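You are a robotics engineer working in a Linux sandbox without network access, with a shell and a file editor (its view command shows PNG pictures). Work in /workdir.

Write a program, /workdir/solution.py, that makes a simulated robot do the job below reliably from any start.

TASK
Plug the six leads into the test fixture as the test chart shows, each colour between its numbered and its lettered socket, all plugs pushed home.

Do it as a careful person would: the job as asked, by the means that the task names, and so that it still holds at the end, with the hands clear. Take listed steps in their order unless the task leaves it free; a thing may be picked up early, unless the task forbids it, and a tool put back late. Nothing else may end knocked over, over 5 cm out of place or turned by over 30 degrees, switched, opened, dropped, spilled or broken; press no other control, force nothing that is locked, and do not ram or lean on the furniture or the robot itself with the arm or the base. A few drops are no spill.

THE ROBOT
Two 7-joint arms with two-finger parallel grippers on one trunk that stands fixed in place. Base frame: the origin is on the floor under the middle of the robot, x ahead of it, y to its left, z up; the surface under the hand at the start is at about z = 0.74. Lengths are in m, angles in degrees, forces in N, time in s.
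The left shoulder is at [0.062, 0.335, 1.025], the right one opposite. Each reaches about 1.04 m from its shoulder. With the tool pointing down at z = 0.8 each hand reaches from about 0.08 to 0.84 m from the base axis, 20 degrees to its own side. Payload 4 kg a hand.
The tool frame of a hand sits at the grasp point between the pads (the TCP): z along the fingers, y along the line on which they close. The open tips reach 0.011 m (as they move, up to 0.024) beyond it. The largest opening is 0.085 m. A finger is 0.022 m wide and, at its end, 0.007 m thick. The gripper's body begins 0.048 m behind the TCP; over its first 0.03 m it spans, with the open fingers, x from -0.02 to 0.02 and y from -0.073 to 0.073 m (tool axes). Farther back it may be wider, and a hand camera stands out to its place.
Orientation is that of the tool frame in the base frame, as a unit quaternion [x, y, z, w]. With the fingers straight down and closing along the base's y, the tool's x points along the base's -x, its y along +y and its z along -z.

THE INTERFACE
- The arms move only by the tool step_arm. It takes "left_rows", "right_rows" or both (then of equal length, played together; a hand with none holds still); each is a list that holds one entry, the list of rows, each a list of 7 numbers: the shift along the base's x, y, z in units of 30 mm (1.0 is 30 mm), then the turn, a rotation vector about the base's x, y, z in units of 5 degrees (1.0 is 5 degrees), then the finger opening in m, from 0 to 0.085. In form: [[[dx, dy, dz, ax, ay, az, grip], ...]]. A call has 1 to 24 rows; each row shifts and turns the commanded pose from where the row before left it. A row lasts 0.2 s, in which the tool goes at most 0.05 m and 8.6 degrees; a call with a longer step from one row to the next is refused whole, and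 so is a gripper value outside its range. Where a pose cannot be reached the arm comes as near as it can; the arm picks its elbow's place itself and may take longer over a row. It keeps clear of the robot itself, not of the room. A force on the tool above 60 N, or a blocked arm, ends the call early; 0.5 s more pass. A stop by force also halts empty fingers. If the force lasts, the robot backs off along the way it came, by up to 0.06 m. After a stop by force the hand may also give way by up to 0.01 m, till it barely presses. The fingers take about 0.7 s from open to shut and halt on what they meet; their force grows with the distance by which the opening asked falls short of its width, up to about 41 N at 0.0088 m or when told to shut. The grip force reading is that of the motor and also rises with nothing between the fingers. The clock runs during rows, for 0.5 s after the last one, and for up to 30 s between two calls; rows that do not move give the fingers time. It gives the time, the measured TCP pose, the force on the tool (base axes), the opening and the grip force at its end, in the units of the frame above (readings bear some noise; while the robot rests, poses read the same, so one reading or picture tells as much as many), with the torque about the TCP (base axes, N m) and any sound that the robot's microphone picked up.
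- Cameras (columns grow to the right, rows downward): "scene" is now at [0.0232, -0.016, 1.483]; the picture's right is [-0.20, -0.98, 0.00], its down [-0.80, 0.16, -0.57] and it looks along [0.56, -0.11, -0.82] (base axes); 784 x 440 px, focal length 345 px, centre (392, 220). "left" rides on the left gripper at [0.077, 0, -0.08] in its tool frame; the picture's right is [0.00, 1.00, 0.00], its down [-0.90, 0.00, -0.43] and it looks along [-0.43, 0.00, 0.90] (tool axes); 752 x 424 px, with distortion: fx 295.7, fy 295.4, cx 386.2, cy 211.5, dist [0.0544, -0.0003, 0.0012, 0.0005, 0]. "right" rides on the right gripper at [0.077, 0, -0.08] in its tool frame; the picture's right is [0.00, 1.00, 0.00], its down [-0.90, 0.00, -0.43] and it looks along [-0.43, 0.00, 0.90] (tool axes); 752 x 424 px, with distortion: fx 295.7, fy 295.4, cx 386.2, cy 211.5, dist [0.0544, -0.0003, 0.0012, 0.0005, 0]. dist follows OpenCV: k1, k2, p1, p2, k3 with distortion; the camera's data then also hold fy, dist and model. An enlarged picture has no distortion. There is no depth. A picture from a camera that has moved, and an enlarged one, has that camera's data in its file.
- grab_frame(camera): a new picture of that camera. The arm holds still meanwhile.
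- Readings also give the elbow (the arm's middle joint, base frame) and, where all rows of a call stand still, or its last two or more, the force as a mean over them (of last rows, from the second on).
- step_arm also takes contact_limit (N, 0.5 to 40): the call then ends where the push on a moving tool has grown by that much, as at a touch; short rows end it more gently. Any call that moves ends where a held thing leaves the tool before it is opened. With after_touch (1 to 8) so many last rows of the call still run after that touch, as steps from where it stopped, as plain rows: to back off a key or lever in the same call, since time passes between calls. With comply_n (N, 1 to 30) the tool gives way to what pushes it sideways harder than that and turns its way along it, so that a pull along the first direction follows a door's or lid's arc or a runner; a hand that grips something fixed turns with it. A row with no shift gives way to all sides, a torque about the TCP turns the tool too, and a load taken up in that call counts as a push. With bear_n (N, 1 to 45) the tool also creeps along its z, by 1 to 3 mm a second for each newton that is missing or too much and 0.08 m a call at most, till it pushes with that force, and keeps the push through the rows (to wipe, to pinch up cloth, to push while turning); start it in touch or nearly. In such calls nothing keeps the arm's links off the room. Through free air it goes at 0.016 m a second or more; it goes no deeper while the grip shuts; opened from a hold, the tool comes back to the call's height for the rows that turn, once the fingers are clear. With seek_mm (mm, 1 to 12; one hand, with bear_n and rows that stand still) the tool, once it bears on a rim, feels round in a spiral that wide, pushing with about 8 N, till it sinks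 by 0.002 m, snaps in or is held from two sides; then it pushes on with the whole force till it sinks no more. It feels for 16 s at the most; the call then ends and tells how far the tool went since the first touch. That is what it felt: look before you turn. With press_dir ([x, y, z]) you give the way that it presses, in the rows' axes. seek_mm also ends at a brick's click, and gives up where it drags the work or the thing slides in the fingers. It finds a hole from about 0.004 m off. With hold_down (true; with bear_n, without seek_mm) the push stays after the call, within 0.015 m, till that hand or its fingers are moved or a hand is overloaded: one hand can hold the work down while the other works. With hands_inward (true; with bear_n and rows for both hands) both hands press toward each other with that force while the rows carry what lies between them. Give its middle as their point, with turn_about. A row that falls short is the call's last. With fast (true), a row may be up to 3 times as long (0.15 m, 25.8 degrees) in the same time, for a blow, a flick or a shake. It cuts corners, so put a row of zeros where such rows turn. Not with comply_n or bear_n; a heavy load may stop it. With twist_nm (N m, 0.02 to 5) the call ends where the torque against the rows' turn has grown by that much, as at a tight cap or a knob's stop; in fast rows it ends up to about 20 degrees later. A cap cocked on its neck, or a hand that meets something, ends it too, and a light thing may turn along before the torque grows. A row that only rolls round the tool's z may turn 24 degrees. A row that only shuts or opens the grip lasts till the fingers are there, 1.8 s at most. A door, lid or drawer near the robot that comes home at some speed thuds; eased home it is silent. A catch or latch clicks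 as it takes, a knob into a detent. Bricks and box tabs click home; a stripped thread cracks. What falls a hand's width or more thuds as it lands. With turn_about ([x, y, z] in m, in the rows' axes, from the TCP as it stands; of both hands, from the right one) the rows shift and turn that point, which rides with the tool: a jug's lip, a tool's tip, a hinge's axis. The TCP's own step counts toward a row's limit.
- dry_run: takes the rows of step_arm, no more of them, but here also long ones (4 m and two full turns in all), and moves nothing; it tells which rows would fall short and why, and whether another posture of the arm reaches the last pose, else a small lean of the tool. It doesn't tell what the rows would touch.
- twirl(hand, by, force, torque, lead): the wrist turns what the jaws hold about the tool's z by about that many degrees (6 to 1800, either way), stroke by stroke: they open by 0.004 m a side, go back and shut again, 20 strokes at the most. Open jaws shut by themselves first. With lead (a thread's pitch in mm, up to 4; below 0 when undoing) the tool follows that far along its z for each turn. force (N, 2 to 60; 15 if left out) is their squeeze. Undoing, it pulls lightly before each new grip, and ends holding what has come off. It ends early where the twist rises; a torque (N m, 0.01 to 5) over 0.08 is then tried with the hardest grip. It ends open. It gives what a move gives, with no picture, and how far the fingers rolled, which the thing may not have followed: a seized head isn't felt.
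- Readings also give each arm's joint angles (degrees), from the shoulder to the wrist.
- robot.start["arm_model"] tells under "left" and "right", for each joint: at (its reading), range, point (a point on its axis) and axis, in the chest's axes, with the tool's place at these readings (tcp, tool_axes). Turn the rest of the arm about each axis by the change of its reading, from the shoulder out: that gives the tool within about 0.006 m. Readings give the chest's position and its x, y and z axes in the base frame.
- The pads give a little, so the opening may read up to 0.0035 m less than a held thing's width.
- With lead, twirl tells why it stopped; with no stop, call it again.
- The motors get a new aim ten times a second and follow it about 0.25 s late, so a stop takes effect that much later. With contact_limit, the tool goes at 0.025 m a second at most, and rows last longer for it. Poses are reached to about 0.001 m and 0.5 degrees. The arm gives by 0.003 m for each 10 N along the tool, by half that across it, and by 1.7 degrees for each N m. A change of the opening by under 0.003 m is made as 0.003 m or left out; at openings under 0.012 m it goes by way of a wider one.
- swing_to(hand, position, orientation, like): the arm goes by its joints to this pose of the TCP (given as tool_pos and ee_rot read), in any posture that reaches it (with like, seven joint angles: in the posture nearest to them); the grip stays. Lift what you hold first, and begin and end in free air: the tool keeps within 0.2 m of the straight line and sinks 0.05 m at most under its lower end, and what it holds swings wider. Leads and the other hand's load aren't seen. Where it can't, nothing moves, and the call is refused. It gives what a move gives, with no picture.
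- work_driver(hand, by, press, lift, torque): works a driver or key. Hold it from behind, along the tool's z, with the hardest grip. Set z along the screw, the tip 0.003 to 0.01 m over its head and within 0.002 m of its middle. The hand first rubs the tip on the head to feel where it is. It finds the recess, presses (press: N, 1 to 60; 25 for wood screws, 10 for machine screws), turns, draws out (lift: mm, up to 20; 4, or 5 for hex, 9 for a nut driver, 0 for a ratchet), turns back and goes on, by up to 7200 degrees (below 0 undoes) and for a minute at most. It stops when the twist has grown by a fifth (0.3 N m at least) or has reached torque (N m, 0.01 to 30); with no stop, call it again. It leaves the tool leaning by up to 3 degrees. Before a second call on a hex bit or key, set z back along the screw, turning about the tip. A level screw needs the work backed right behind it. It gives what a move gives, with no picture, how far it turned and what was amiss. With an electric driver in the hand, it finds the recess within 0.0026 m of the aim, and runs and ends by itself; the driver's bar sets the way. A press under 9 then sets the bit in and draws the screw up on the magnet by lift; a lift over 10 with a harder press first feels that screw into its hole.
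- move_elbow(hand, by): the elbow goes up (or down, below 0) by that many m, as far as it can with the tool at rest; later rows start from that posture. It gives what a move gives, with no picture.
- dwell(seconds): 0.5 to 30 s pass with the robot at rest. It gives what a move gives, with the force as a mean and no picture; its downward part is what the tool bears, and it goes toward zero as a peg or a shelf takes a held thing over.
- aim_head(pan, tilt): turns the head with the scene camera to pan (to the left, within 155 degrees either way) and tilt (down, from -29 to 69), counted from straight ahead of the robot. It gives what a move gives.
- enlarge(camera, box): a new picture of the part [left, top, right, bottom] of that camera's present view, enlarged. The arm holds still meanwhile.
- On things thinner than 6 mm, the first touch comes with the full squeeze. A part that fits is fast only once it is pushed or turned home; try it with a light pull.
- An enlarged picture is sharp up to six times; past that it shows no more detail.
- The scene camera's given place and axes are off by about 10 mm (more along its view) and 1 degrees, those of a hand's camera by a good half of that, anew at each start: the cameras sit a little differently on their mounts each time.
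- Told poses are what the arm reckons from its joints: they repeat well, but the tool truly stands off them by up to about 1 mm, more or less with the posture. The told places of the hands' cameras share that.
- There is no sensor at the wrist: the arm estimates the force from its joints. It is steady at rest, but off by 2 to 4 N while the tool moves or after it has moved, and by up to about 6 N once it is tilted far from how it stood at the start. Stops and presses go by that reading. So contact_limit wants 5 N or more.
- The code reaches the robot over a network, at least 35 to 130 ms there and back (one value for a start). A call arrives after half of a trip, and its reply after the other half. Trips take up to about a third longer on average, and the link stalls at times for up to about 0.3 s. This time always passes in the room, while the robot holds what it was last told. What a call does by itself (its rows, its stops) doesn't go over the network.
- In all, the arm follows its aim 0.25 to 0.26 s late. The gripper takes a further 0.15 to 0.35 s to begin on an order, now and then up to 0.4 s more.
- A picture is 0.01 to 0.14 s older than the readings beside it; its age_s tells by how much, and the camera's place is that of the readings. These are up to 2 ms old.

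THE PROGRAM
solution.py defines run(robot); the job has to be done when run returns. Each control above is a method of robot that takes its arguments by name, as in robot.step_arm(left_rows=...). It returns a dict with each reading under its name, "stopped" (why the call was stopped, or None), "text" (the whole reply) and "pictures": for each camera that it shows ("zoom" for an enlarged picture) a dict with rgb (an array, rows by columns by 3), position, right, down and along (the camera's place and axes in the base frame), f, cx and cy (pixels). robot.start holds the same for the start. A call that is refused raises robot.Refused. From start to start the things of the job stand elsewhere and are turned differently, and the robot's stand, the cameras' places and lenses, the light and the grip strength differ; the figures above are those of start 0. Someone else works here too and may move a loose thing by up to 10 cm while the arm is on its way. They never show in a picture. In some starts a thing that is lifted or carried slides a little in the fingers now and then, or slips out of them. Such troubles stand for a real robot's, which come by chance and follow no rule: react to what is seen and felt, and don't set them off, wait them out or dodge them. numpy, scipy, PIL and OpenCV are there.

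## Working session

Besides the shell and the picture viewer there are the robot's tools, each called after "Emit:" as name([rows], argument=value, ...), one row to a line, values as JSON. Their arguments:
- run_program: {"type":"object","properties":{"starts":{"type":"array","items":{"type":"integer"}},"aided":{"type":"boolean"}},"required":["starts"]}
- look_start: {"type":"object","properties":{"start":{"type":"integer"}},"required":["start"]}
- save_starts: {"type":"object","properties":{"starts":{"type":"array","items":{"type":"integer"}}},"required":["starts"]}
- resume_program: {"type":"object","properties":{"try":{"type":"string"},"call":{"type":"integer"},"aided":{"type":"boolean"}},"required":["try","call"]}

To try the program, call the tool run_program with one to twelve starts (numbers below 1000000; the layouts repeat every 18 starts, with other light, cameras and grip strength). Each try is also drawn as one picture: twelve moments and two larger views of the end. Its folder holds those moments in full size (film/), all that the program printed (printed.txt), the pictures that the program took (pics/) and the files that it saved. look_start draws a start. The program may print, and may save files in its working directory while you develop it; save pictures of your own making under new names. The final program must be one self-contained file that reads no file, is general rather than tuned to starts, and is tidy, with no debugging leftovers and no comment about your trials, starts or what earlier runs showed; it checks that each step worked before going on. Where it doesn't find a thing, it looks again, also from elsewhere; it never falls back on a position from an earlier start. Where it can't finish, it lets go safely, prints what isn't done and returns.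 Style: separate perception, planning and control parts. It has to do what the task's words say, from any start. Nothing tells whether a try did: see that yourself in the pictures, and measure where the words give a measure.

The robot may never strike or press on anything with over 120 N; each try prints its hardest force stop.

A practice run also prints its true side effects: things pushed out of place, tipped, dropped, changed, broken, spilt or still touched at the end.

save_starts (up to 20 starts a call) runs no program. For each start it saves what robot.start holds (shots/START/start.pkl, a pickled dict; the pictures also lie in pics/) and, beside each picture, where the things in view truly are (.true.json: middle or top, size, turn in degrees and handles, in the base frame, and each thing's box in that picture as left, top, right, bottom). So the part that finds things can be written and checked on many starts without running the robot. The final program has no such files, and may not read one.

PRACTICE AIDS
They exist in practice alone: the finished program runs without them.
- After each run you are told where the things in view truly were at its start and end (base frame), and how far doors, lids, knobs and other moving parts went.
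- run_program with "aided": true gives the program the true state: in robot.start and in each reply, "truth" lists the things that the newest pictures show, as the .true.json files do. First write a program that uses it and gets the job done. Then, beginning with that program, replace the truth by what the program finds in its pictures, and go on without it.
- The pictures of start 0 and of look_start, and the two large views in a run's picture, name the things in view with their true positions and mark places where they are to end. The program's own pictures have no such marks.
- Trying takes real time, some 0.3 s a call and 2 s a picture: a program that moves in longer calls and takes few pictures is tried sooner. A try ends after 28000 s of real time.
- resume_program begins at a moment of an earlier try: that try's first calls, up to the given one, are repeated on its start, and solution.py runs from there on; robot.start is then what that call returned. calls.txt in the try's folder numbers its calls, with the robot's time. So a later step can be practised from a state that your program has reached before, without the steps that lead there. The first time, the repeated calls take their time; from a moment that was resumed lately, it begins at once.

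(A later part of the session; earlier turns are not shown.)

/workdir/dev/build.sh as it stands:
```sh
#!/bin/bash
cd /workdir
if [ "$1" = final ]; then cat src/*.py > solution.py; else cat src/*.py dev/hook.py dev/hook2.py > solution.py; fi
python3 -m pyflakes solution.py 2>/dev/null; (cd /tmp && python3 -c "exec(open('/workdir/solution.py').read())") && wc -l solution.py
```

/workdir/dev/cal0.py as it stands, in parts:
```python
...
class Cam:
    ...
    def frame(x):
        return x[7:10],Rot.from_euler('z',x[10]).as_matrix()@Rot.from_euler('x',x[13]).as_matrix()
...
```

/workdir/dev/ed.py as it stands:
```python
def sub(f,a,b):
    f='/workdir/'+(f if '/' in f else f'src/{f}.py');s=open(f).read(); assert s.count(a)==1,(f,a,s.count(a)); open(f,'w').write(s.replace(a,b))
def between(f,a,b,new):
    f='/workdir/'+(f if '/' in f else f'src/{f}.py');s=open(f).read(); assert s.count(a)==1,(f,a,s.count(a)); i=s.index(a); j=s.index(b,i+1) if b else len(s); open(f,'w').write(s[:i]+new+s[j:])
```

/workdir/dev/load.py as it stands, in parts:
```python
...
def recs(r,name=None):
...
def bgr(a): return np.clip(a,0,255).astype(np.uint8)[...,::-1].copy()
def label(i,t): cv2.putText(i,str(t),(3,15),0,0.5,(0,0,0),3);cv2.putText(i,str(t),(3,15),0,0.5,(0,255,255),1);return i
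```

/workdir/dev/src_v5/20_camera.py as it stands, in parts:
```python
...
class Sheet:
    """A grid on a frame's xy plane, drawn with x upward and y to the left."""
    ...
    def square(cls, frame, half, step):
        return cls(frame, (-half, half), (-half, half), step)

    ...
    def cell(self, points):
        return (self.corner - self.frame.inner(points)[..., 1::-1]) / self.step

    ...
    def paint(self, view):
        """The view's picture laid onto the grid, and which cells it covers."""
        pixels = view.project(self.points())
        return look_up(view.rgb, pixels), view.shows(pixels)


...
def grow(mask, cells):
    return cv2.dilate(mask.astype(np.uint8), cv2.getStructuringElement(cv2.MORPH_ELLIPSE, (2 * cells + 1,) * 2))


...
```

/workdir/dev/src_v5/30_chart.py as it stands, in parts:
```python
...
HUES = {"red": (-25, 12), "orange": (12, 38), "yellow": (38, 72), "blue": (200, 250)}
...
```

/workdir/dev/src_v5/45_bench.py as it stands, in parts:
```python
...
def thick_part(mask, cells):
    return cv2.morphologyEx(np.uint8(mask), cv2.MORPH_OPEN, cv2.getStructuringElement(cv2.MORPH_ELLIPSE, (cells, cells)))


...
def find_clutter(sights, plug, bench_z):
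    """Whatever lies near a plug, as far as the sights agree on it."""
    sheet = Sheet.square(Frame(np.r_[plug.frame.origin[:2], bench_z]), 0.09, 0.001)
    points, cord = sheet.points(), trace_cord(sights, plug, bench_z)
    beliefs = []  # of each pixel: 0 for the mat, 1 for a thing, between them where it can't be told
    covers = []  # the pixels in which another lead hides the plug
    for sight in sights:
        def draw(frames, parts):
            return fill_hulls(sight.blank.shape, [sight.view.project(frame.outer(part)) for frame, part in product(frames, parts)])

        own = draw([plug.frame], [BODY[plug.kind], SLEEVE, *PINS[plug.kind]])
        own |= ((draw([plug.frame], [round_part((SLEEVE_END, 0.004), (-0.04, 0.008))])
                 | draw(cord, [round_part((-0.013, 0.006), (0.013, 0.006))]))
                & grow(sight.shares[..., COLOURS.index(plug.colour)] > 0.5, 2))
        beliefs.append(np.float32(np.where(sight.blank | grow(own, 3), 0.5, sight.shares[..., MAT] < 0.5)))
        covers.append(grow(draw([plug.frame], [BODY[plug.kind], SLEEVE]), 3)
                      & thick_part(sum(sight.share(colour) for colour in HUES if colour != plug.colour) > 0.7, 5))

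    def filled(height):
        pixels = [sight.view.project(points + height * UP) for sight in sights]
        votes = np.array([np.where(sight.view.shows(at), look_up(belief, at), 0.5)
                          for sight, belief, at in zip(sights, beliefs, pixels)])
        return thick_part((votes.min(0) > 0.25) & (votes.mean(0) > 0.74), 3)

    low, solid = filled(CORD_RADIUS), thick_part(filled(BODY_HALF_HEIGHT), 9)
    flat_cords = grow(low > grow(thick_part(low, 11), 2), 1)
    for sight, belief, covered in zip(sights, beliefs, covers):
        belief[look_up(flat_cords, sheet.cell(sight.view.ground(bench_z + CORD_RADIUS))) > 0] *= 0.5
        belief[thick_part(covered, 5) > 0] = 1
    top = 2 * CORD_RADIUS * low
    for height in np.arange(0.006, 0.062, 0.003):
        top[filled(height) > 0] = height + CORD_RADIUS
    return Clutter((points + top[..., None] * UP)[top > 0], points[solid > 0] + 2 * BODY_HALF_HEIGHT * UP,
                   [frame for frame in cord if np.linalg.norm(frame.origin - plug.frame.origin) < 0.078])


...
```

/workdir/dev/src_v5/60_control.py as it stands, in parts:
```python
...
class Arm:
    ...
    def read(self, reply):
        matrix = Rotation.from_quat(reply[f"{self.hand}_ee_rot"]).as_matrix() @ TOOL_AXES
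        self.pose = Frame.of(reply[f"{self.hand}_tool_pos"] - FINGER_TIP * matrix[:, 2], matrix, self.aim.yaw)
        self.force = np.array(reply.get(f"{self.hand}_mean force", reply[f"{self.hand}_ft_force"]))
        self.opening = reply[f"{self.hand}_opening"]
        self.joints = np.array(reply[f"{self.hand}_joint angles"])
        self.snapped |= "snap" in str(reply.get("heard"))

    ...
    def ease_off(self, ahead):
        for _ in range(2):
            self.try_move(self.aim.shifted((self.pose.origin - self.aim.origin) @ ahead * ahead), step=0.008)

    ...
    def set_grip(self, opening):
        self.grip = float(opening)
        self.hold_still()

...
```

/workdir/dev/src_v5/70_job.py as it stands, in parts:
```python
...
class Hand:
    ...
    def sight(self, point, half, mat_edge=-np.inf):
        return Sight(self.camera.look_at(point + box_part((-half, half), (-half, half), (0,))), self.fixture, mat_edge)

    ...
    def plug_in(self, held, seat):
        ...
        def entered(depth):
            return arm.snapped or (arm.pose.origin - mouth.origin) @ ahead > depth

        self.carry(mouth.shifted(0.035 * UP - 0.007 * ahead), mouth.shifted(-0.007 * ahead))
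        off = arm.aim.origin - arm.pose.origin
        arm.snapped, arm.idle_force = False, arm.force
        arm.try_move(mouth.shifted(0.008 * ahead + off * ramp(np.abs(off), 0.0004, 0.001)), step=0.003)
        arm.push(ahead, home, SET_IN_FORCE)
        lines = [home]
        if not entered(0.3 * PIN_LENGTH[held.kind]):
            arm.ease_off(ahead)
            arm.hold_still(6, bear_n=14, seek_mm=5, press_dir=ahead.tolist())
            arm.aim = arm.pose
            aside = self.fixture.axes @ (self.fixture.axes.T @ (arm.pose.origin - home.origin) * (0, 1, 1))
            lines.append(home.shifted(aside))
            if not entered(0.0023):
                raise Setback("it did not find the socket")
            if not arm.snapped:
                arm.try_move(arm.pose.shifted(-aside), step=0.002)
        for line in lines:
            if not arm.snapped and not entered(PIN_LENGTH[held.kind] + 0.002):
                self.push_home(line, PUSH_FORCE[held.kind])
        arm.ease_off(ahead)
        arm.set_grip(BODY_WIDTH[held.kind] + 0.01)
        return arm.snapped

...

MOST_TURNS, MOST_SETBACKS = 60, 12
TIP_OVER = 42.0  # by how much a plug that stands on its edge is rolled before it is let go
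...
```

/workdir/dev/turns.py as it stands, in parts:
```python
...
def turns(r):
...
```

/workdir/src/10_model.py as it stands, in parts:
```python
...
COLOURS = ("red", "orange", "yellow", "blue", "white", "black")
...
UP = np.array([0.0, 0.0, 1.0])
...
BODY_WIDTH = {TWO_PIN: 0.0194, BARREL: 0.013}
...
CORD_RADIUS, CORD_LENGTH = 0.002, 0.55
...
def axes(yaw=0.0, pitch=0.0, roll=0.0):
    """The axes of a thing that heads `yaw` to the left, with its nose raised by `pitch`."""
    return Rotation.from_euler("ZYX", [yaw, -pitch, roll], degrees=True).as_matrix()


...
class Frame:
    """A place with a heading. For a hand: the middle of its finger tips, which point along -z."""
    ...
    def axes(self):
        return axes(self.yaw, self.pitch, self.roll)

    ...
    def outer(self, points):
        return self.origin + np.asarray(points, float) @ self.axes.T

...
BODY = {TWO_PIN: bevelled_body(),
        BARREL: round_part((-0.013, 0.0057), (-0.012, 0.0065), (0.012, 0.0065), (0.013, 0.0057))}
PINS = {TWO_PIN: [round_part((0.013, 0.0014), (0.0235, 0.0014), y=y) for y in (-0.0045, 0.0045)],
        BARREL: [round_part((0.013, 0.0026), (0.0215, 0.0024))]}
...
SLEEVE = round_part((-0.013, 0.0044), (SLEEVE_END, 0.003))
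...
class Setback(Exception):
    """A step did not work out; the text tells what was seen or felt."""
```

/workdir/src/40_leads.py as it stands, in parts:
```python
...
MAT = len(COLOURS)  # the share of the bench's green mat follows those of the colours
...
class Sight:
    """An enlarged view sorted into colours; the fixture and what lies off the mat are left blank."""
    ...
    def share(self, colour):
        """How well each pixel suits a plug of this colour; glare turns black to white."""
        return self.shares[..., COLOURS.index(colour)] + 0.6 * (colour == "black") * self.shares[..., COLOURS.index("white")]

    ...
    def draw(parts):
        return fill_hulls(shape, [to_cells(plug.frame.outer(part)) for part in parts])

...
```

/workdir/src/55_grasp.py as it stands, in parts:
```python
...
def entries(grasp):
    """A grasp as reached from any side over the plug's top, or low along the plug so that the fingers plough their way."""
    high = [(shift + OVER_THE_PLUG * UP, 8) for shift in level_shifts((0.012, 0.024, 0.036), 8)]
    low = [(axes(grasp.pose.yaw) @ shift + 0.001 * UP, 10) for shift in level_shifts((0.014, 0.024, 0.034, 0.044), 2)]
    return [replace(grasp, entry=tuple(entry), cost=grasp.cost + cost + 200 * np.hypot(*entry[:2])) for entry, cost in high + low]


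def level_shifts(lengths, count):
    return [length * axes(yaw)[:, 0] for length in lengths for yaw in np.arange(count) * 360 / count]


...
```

View /workdir/dev/b.png

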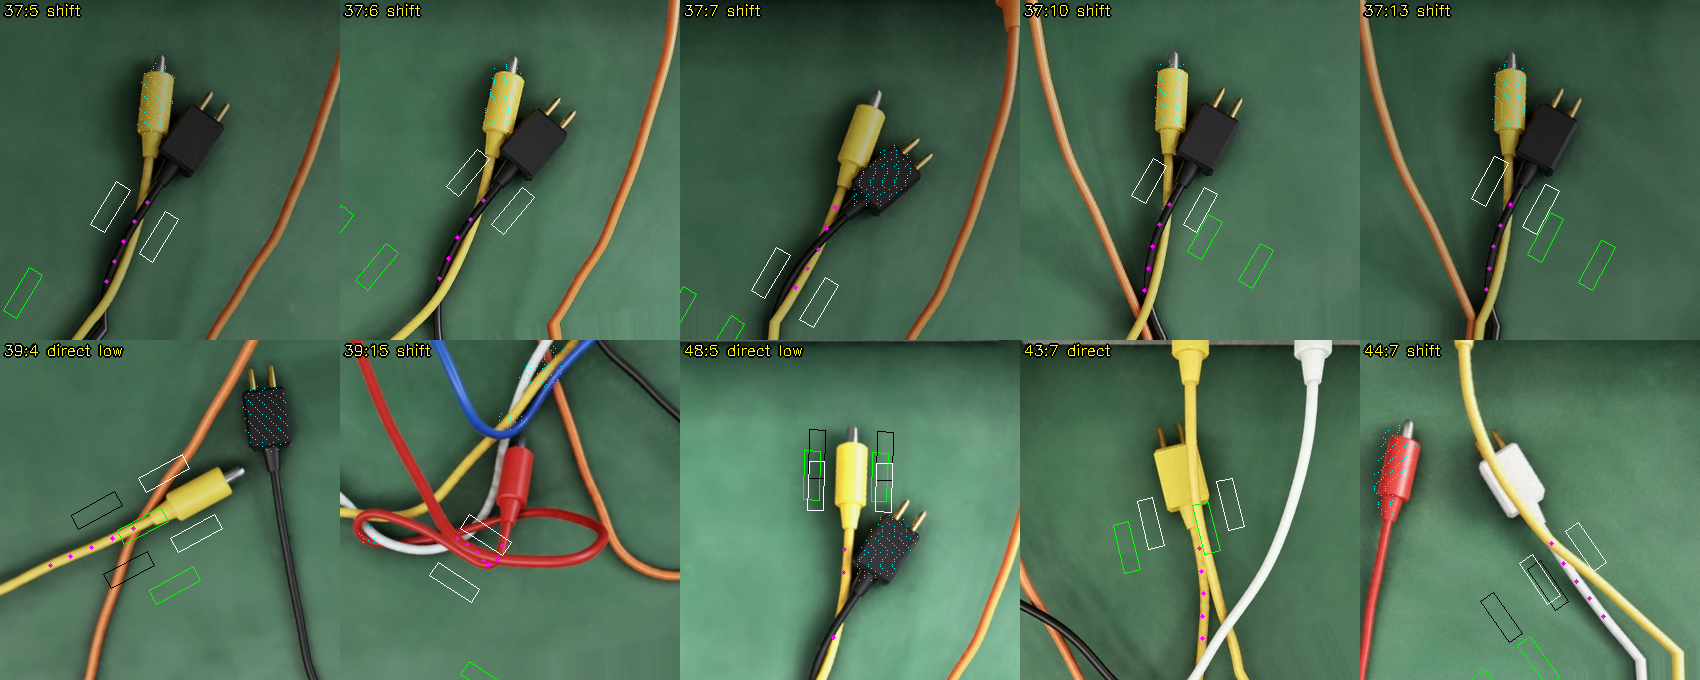

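```bash
cd /workdir; python3 - <<'E'
exec(open('/workdir/dev/ed.py').read())
sub('45_bench','''        beliefs.append(np.float32(np.where(sight.blank | grow(own, 3), 0.5, sight.shares[..., MAT] < 0.5)))
        covers.append(grow(draw([plug.frame], [BODY[plug.kind], SLEEVE]), 3)
                      & thick_part(sum(sight.share(colour) for colour in HUES if colour != plug.colour) > 0.7, 5))
''','''        body = grow(draw([plug.frame], [BODY[plug.kind], SLEEVE]), 3)
        beside = foreign(COLOURS if plug.colour in HUES else HUES) > grow(draw([plug.frame], PINS[plug.kind]), 3) | body
        beliefs.append(np.float32(np.where(sight.blank | (grow(own, 3) > beside), 0.5, sight.shares[..., MAT] < 0.5)))
        covers.append(body & foreign(HUES))
''')
sub('45_bench','''        own = draw([plug.frame], [BODY[plug.kind], SLEEVE, *PINS''','''        def foreign(colours):
            return thick_part(sum(sight.shares[..., COLOURS.index(colour)] for colour in colours if colour != plug.colour) > 0.7, 5)

        own = draw([plug.frame], [BODY[plug.kind], SLEEVE, *PINS''')
E
cat > dev/t_cl2.py <<'E'
exec(open('/workdir/dev/load.py').read())
# t_cl2.py NNN '{start:[turn]}': 3 views, old clutter, new clutter
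import turns as TT
rows=[]
for s,ids in eval(sys.argv[2]).items():
    run=f'{sys.argv[1]}_start{s}';T=TT.turns(run);R=list(recs(run,'find_clutter,layout'));fx=[r for r in R if r[0]=='layout'][0][2][1]
    for i in ids:
        (S,p,bz),_,old=[r for r in R if r[0]=='find_clutter' and r[1]>T[i]['call']][0][2]
        S=[Sight(x.view,fx) for x in S];new=find_clutter(S,p,bz)
        sh=Sheet.square(Frame(p.frame.outer([-.015,0,0])),0.07,0.14/279)
        ims=[bgr(sh.paint(x.view)[0]) for x in S]
        for cl in (old,new):
            im=np.zeros((280,280,3),np.uint8)
            for q,c in zip(cl.tops,sh.cell(cl.tops)):
                cv2.circle(im,tuple(np.int32(c)),1,cv2.applyColorMap(np.uint8([[min((q[2]-bz)/0.05,1)*255]]),cv2.COLORMAP_JET)[0,0].tolist(),-1)
            for part in (BODY[p.kind],SLEEVE): cv2.polylines(im,[cv2.convexHull(np.int32(sh.cell(p.frame.outer(part))))],True,(255,0,255),1)
            for f in cl.cord: cv2.circle(im,tuple(np.int32(sh.cell(f.origin))),2,(255,0,255),-1)
            ims.append(im)
        rows.append(label(np.hstack(ims),f'{s}:{i}'))
cv2.imwrite('/workdir/dev/b.png',np.vstack(rows))
E
cd dev; python3 t_cl2.py 020 '{37:[6,7],43:[7],48:[10]}'
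```

```text
(no output)
```

View /workdir/dev/b.png

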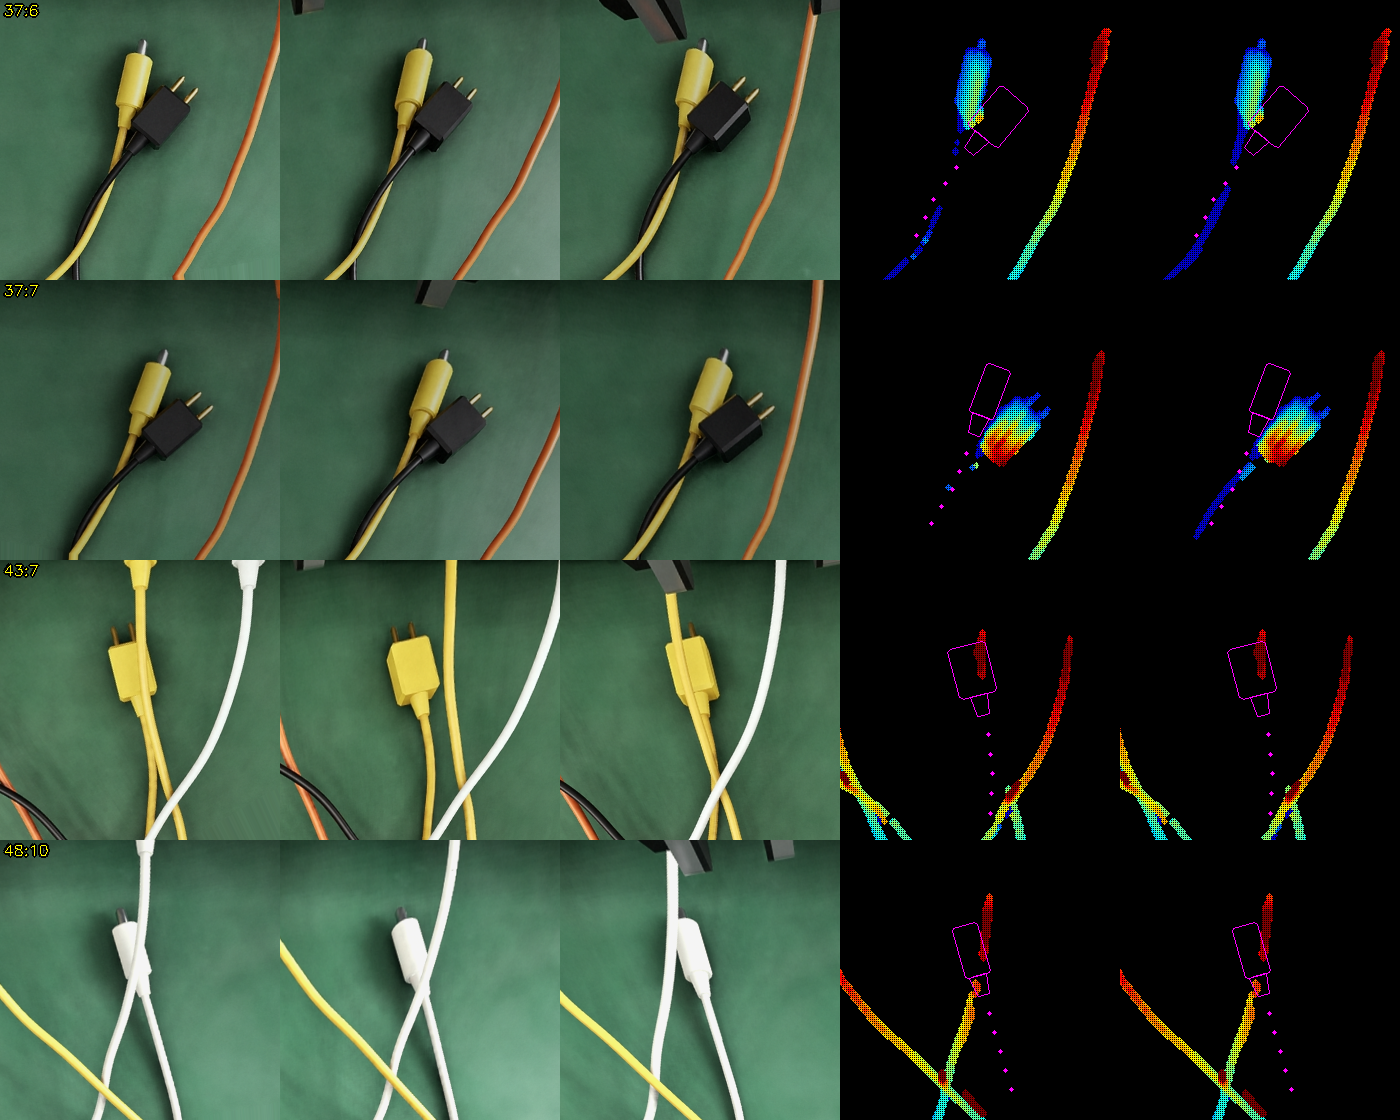

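```bash
cd /workdir; python3 - <<'E'
exec(open('/workdir/dev/ed.py').read())
if '= 1.3' not in open('/workdir/src/45_bench.py').read():
  sub('45_bench','''        belief[thick_part(covered, 5) > 0] = 1
''','''        other_half = thick_part((belief == 1) & (sight.shares[..., COLOURS.index(plug.colour)] > 0.7), 5)
        belief[other_half > 0] = 1.3  # of the same lead, which does not stand out where it runs over the plug
        belief[thick_part(covered, 5) > 0] = 1
''')
E
cd dev; python3 t_re.py 020 '{37:[5,6,7,10,13],48:[10,20,22],43:[7],38:[4]}'
```

```text
37 5 kT e!ihm False 30 (-28.0 -0.0 -2.0 | 0.0 -0.0 0.0) 16 [0. 0. 0.] cord z [8, 8, 7, 6, 3] 0.5 1.2s
37 6 kT e!ihm False 29 (-28.0 0.0 -0.4 | -0.0 30.0 0.0) 0 [0. 0. 0.] cord z [8, 7, 6, 5, 4] 0.5 0.4s
37 7 yB s False 50 (14.0 -0.0 -3.1 | -0.0 15.0 -0.0) 1 [13. -5.  1.] cord z [6, 5, 4, 4, 4] 0.5 0.8s
37 10 kT e!ihm False 29 (-28.2 -0.0 -0.1 | 0.0 30.0 0.0) 0 [0. 0. 0.] cord z [8, 8, 7, 5, 5] 0.5 0.5s
37 13 kT e!ihm False 29 (-28.0 0.0 -0.4 | 0.0 30.0 0.0) 0 [0. 0. 0.] cord z [8, 8, 7, 5, 3] 0.5 0.5s
48 10 wB e!ihm False 15 (-62.7 -0.0 -6.4 | 0.0 -0.0 0.0) 0 [0. 0. 0.] cord z [6, 5, 4, 3, 2] 0.5 0.2s
48 20 kT p-21s~~R~~!rhb False None (-58.9 -0.3 -16.1 | 0.3 20.7 -0.1) 3 [-29.  18.   1.] cord z [21, 23, 23, 22, 20] 0.5 0.4s
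48 22 kT p-25se~~R~~!rhb False None (-28.0 -0.0 -0.4 | -0.0 30.0 0.0) 3 [  7. -12.   1.] cord z [26, 29, 29, 26, 20, 16] 0.5 0.6s
43 7 yT e~~R~~!lhb True 3 (-5.0 -0.0 -3.2 | 0.0 12.0 -0.0) 3 [ 0. 36. 14.] cord z [6, 6, 5, 4, 3] 0.5 0.4s
38 4 yT e+ True 12 (-9.0 -0.0 -3.2 | 0.0 12.0 -0.0) 12 [-25.  25.  14.] cord z [5, 4, 3, 2, 2] 0.5 0.2s
```

View /workdir/dev/b.png

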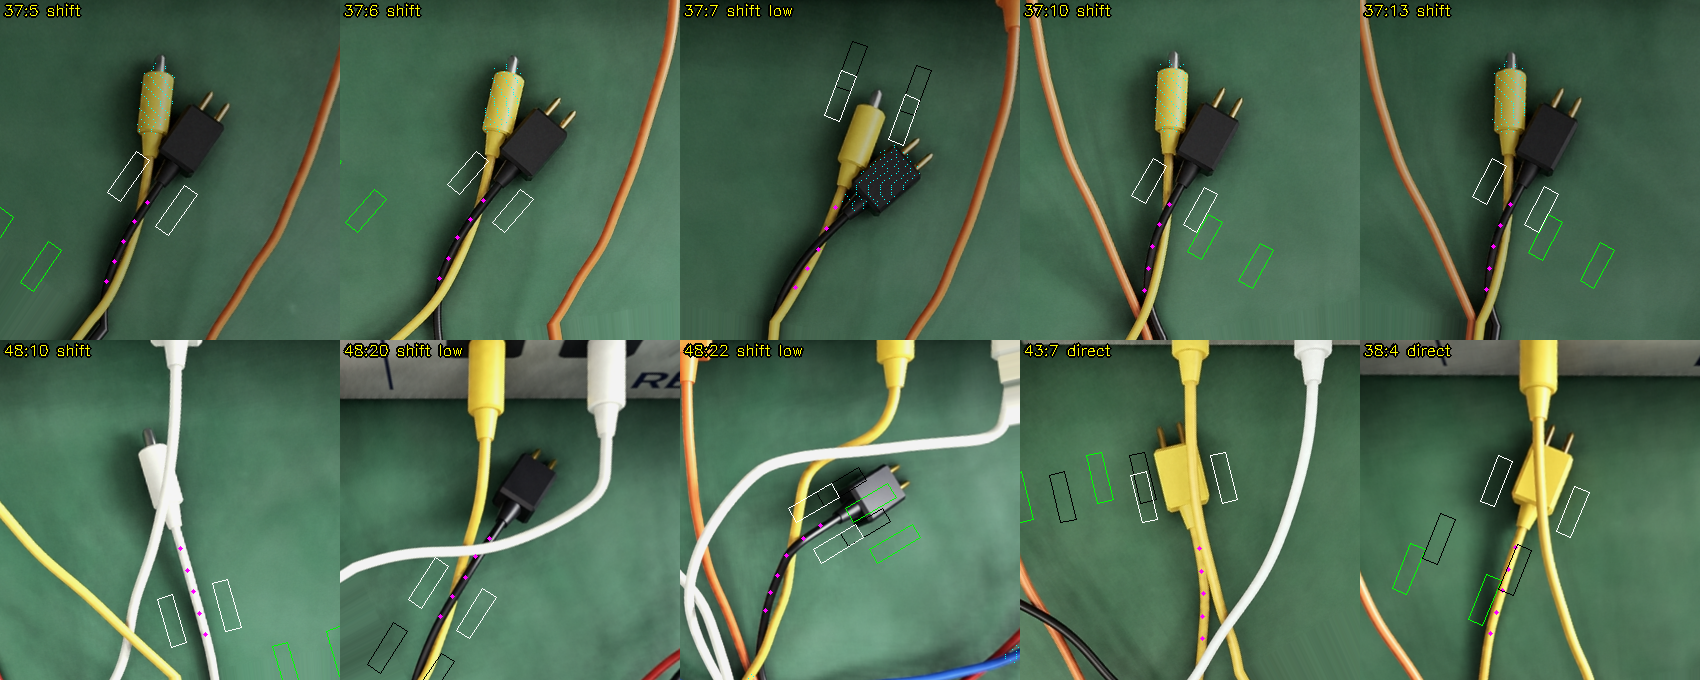

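```bash
cd /workdir; python3 - <<'E'
exec(open('/workdir/dev/ed.py').read())
sub('55_grasp','''    low = [(axes(grasp.pose.yaw) @ shift + 0.001 * UP, 10) for shift in level_shifts((0.014, 0.024, 0.034, 0.044), 2)]
''','''    low = [(axes(grasp.pose.yaw) @ shift + 0.001 * UP, 10) for shift in level_shifts((0.014, 0.024, 0.034, 0.044), 2)
           if grasp.widths[0] > 2 * CORD_RADIUS]
''')
sub('70_job','''            if not entered(0.0023):
                raise Setback("it did not find the socket")
            if not arm.snapped:
''','''            if not entered(0.0023) and np.linalg.norm(aside) > 0.003:
                raise Setback("it did not find the socket")
            if not arm.snapped:
''')
sub('70_job','''        arm.ease_off(ahead)
        arm.set_grip(BODY_WIDTH[held.kind] + 0.01)
''','''        arm.ease_off(ahead)
        if not entered(0.0023):
            raise Setback("it did not go into the socket")
        arm.set_grip(BODY_WIDTH[held.kind] + 0.01)
''')
sub('70_job','MOST_TURNS, MOST_SETBACKS = 60, 12','MOST_TURNS, MOST_SETBACKS = 70, 20')
E
dev/build.sh; rm -rf dev/src_v6; cp -r src dev/src_v6
cat > dev/ends.py <<'E'
exec(open('/workdir/dev/load.py').read())
# ends.py NNN : the last face view of each try
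ims=[]
for d in sorted(glob.glob(f'/workdir/runs/{sys.argv[1]}_*'),key=lambda d:int(d.split('start')[1])):
    fs=sorted(glob.glob(d+'/pics/*zoom.png'),key=lambda f:int(os.path.basename(f).split('_')[0]))
    im=cv2.imread(fs[-3]);h=im.shape[0]
    im=cv2.resize(im,(900,int(900*h/im.shape[1])));h=im.shape[0]
    ims.append(label(cv2.getRectSubPix(im,(900,150),(450,h/2)),d.split('_')[-1]))
if len(ims)%2: ims.append(ims[0]*0)
cv2.imwrite('/workdir/dev/a.png',np.vstack([np.hstack(ims[i:i+2]) for i in range(0,len(ims),2)]))
E
python3 dev/ends.py 020
```

```text
2149 solution.py
```

View /workdir/dev/a.png

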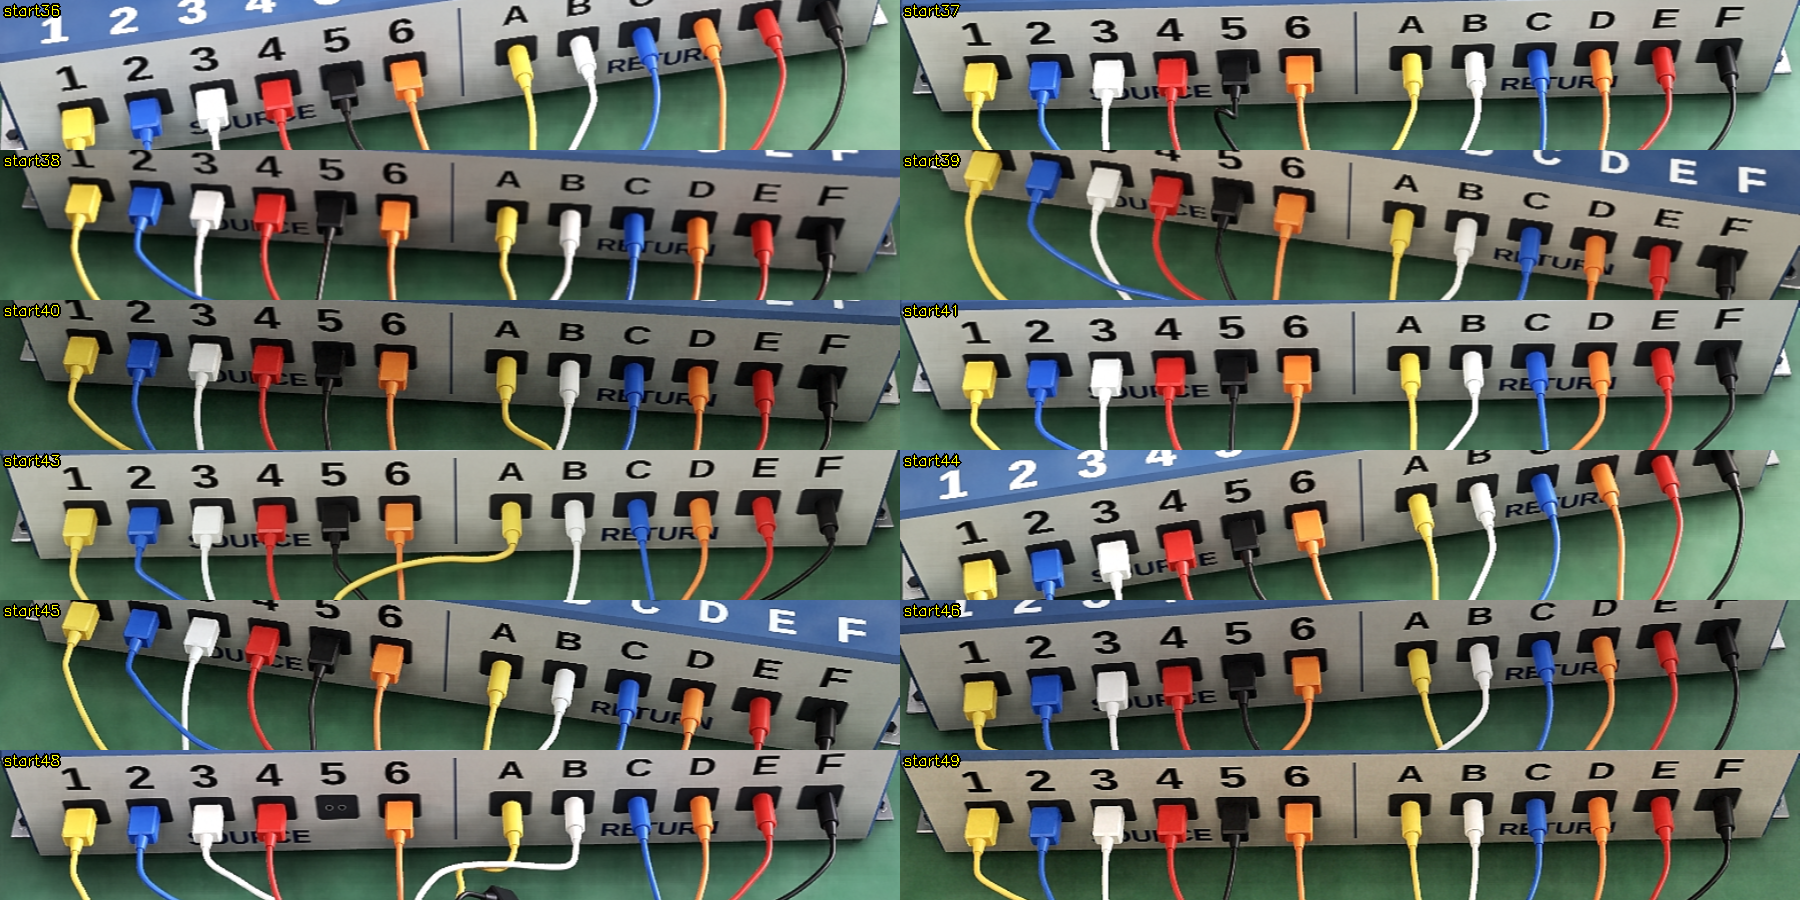

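```bash
cd /workdir; ls runs | tail -3; dev/build.sh
```

```text
020_start46
020_start48
020_start49
2149 solution.py
```

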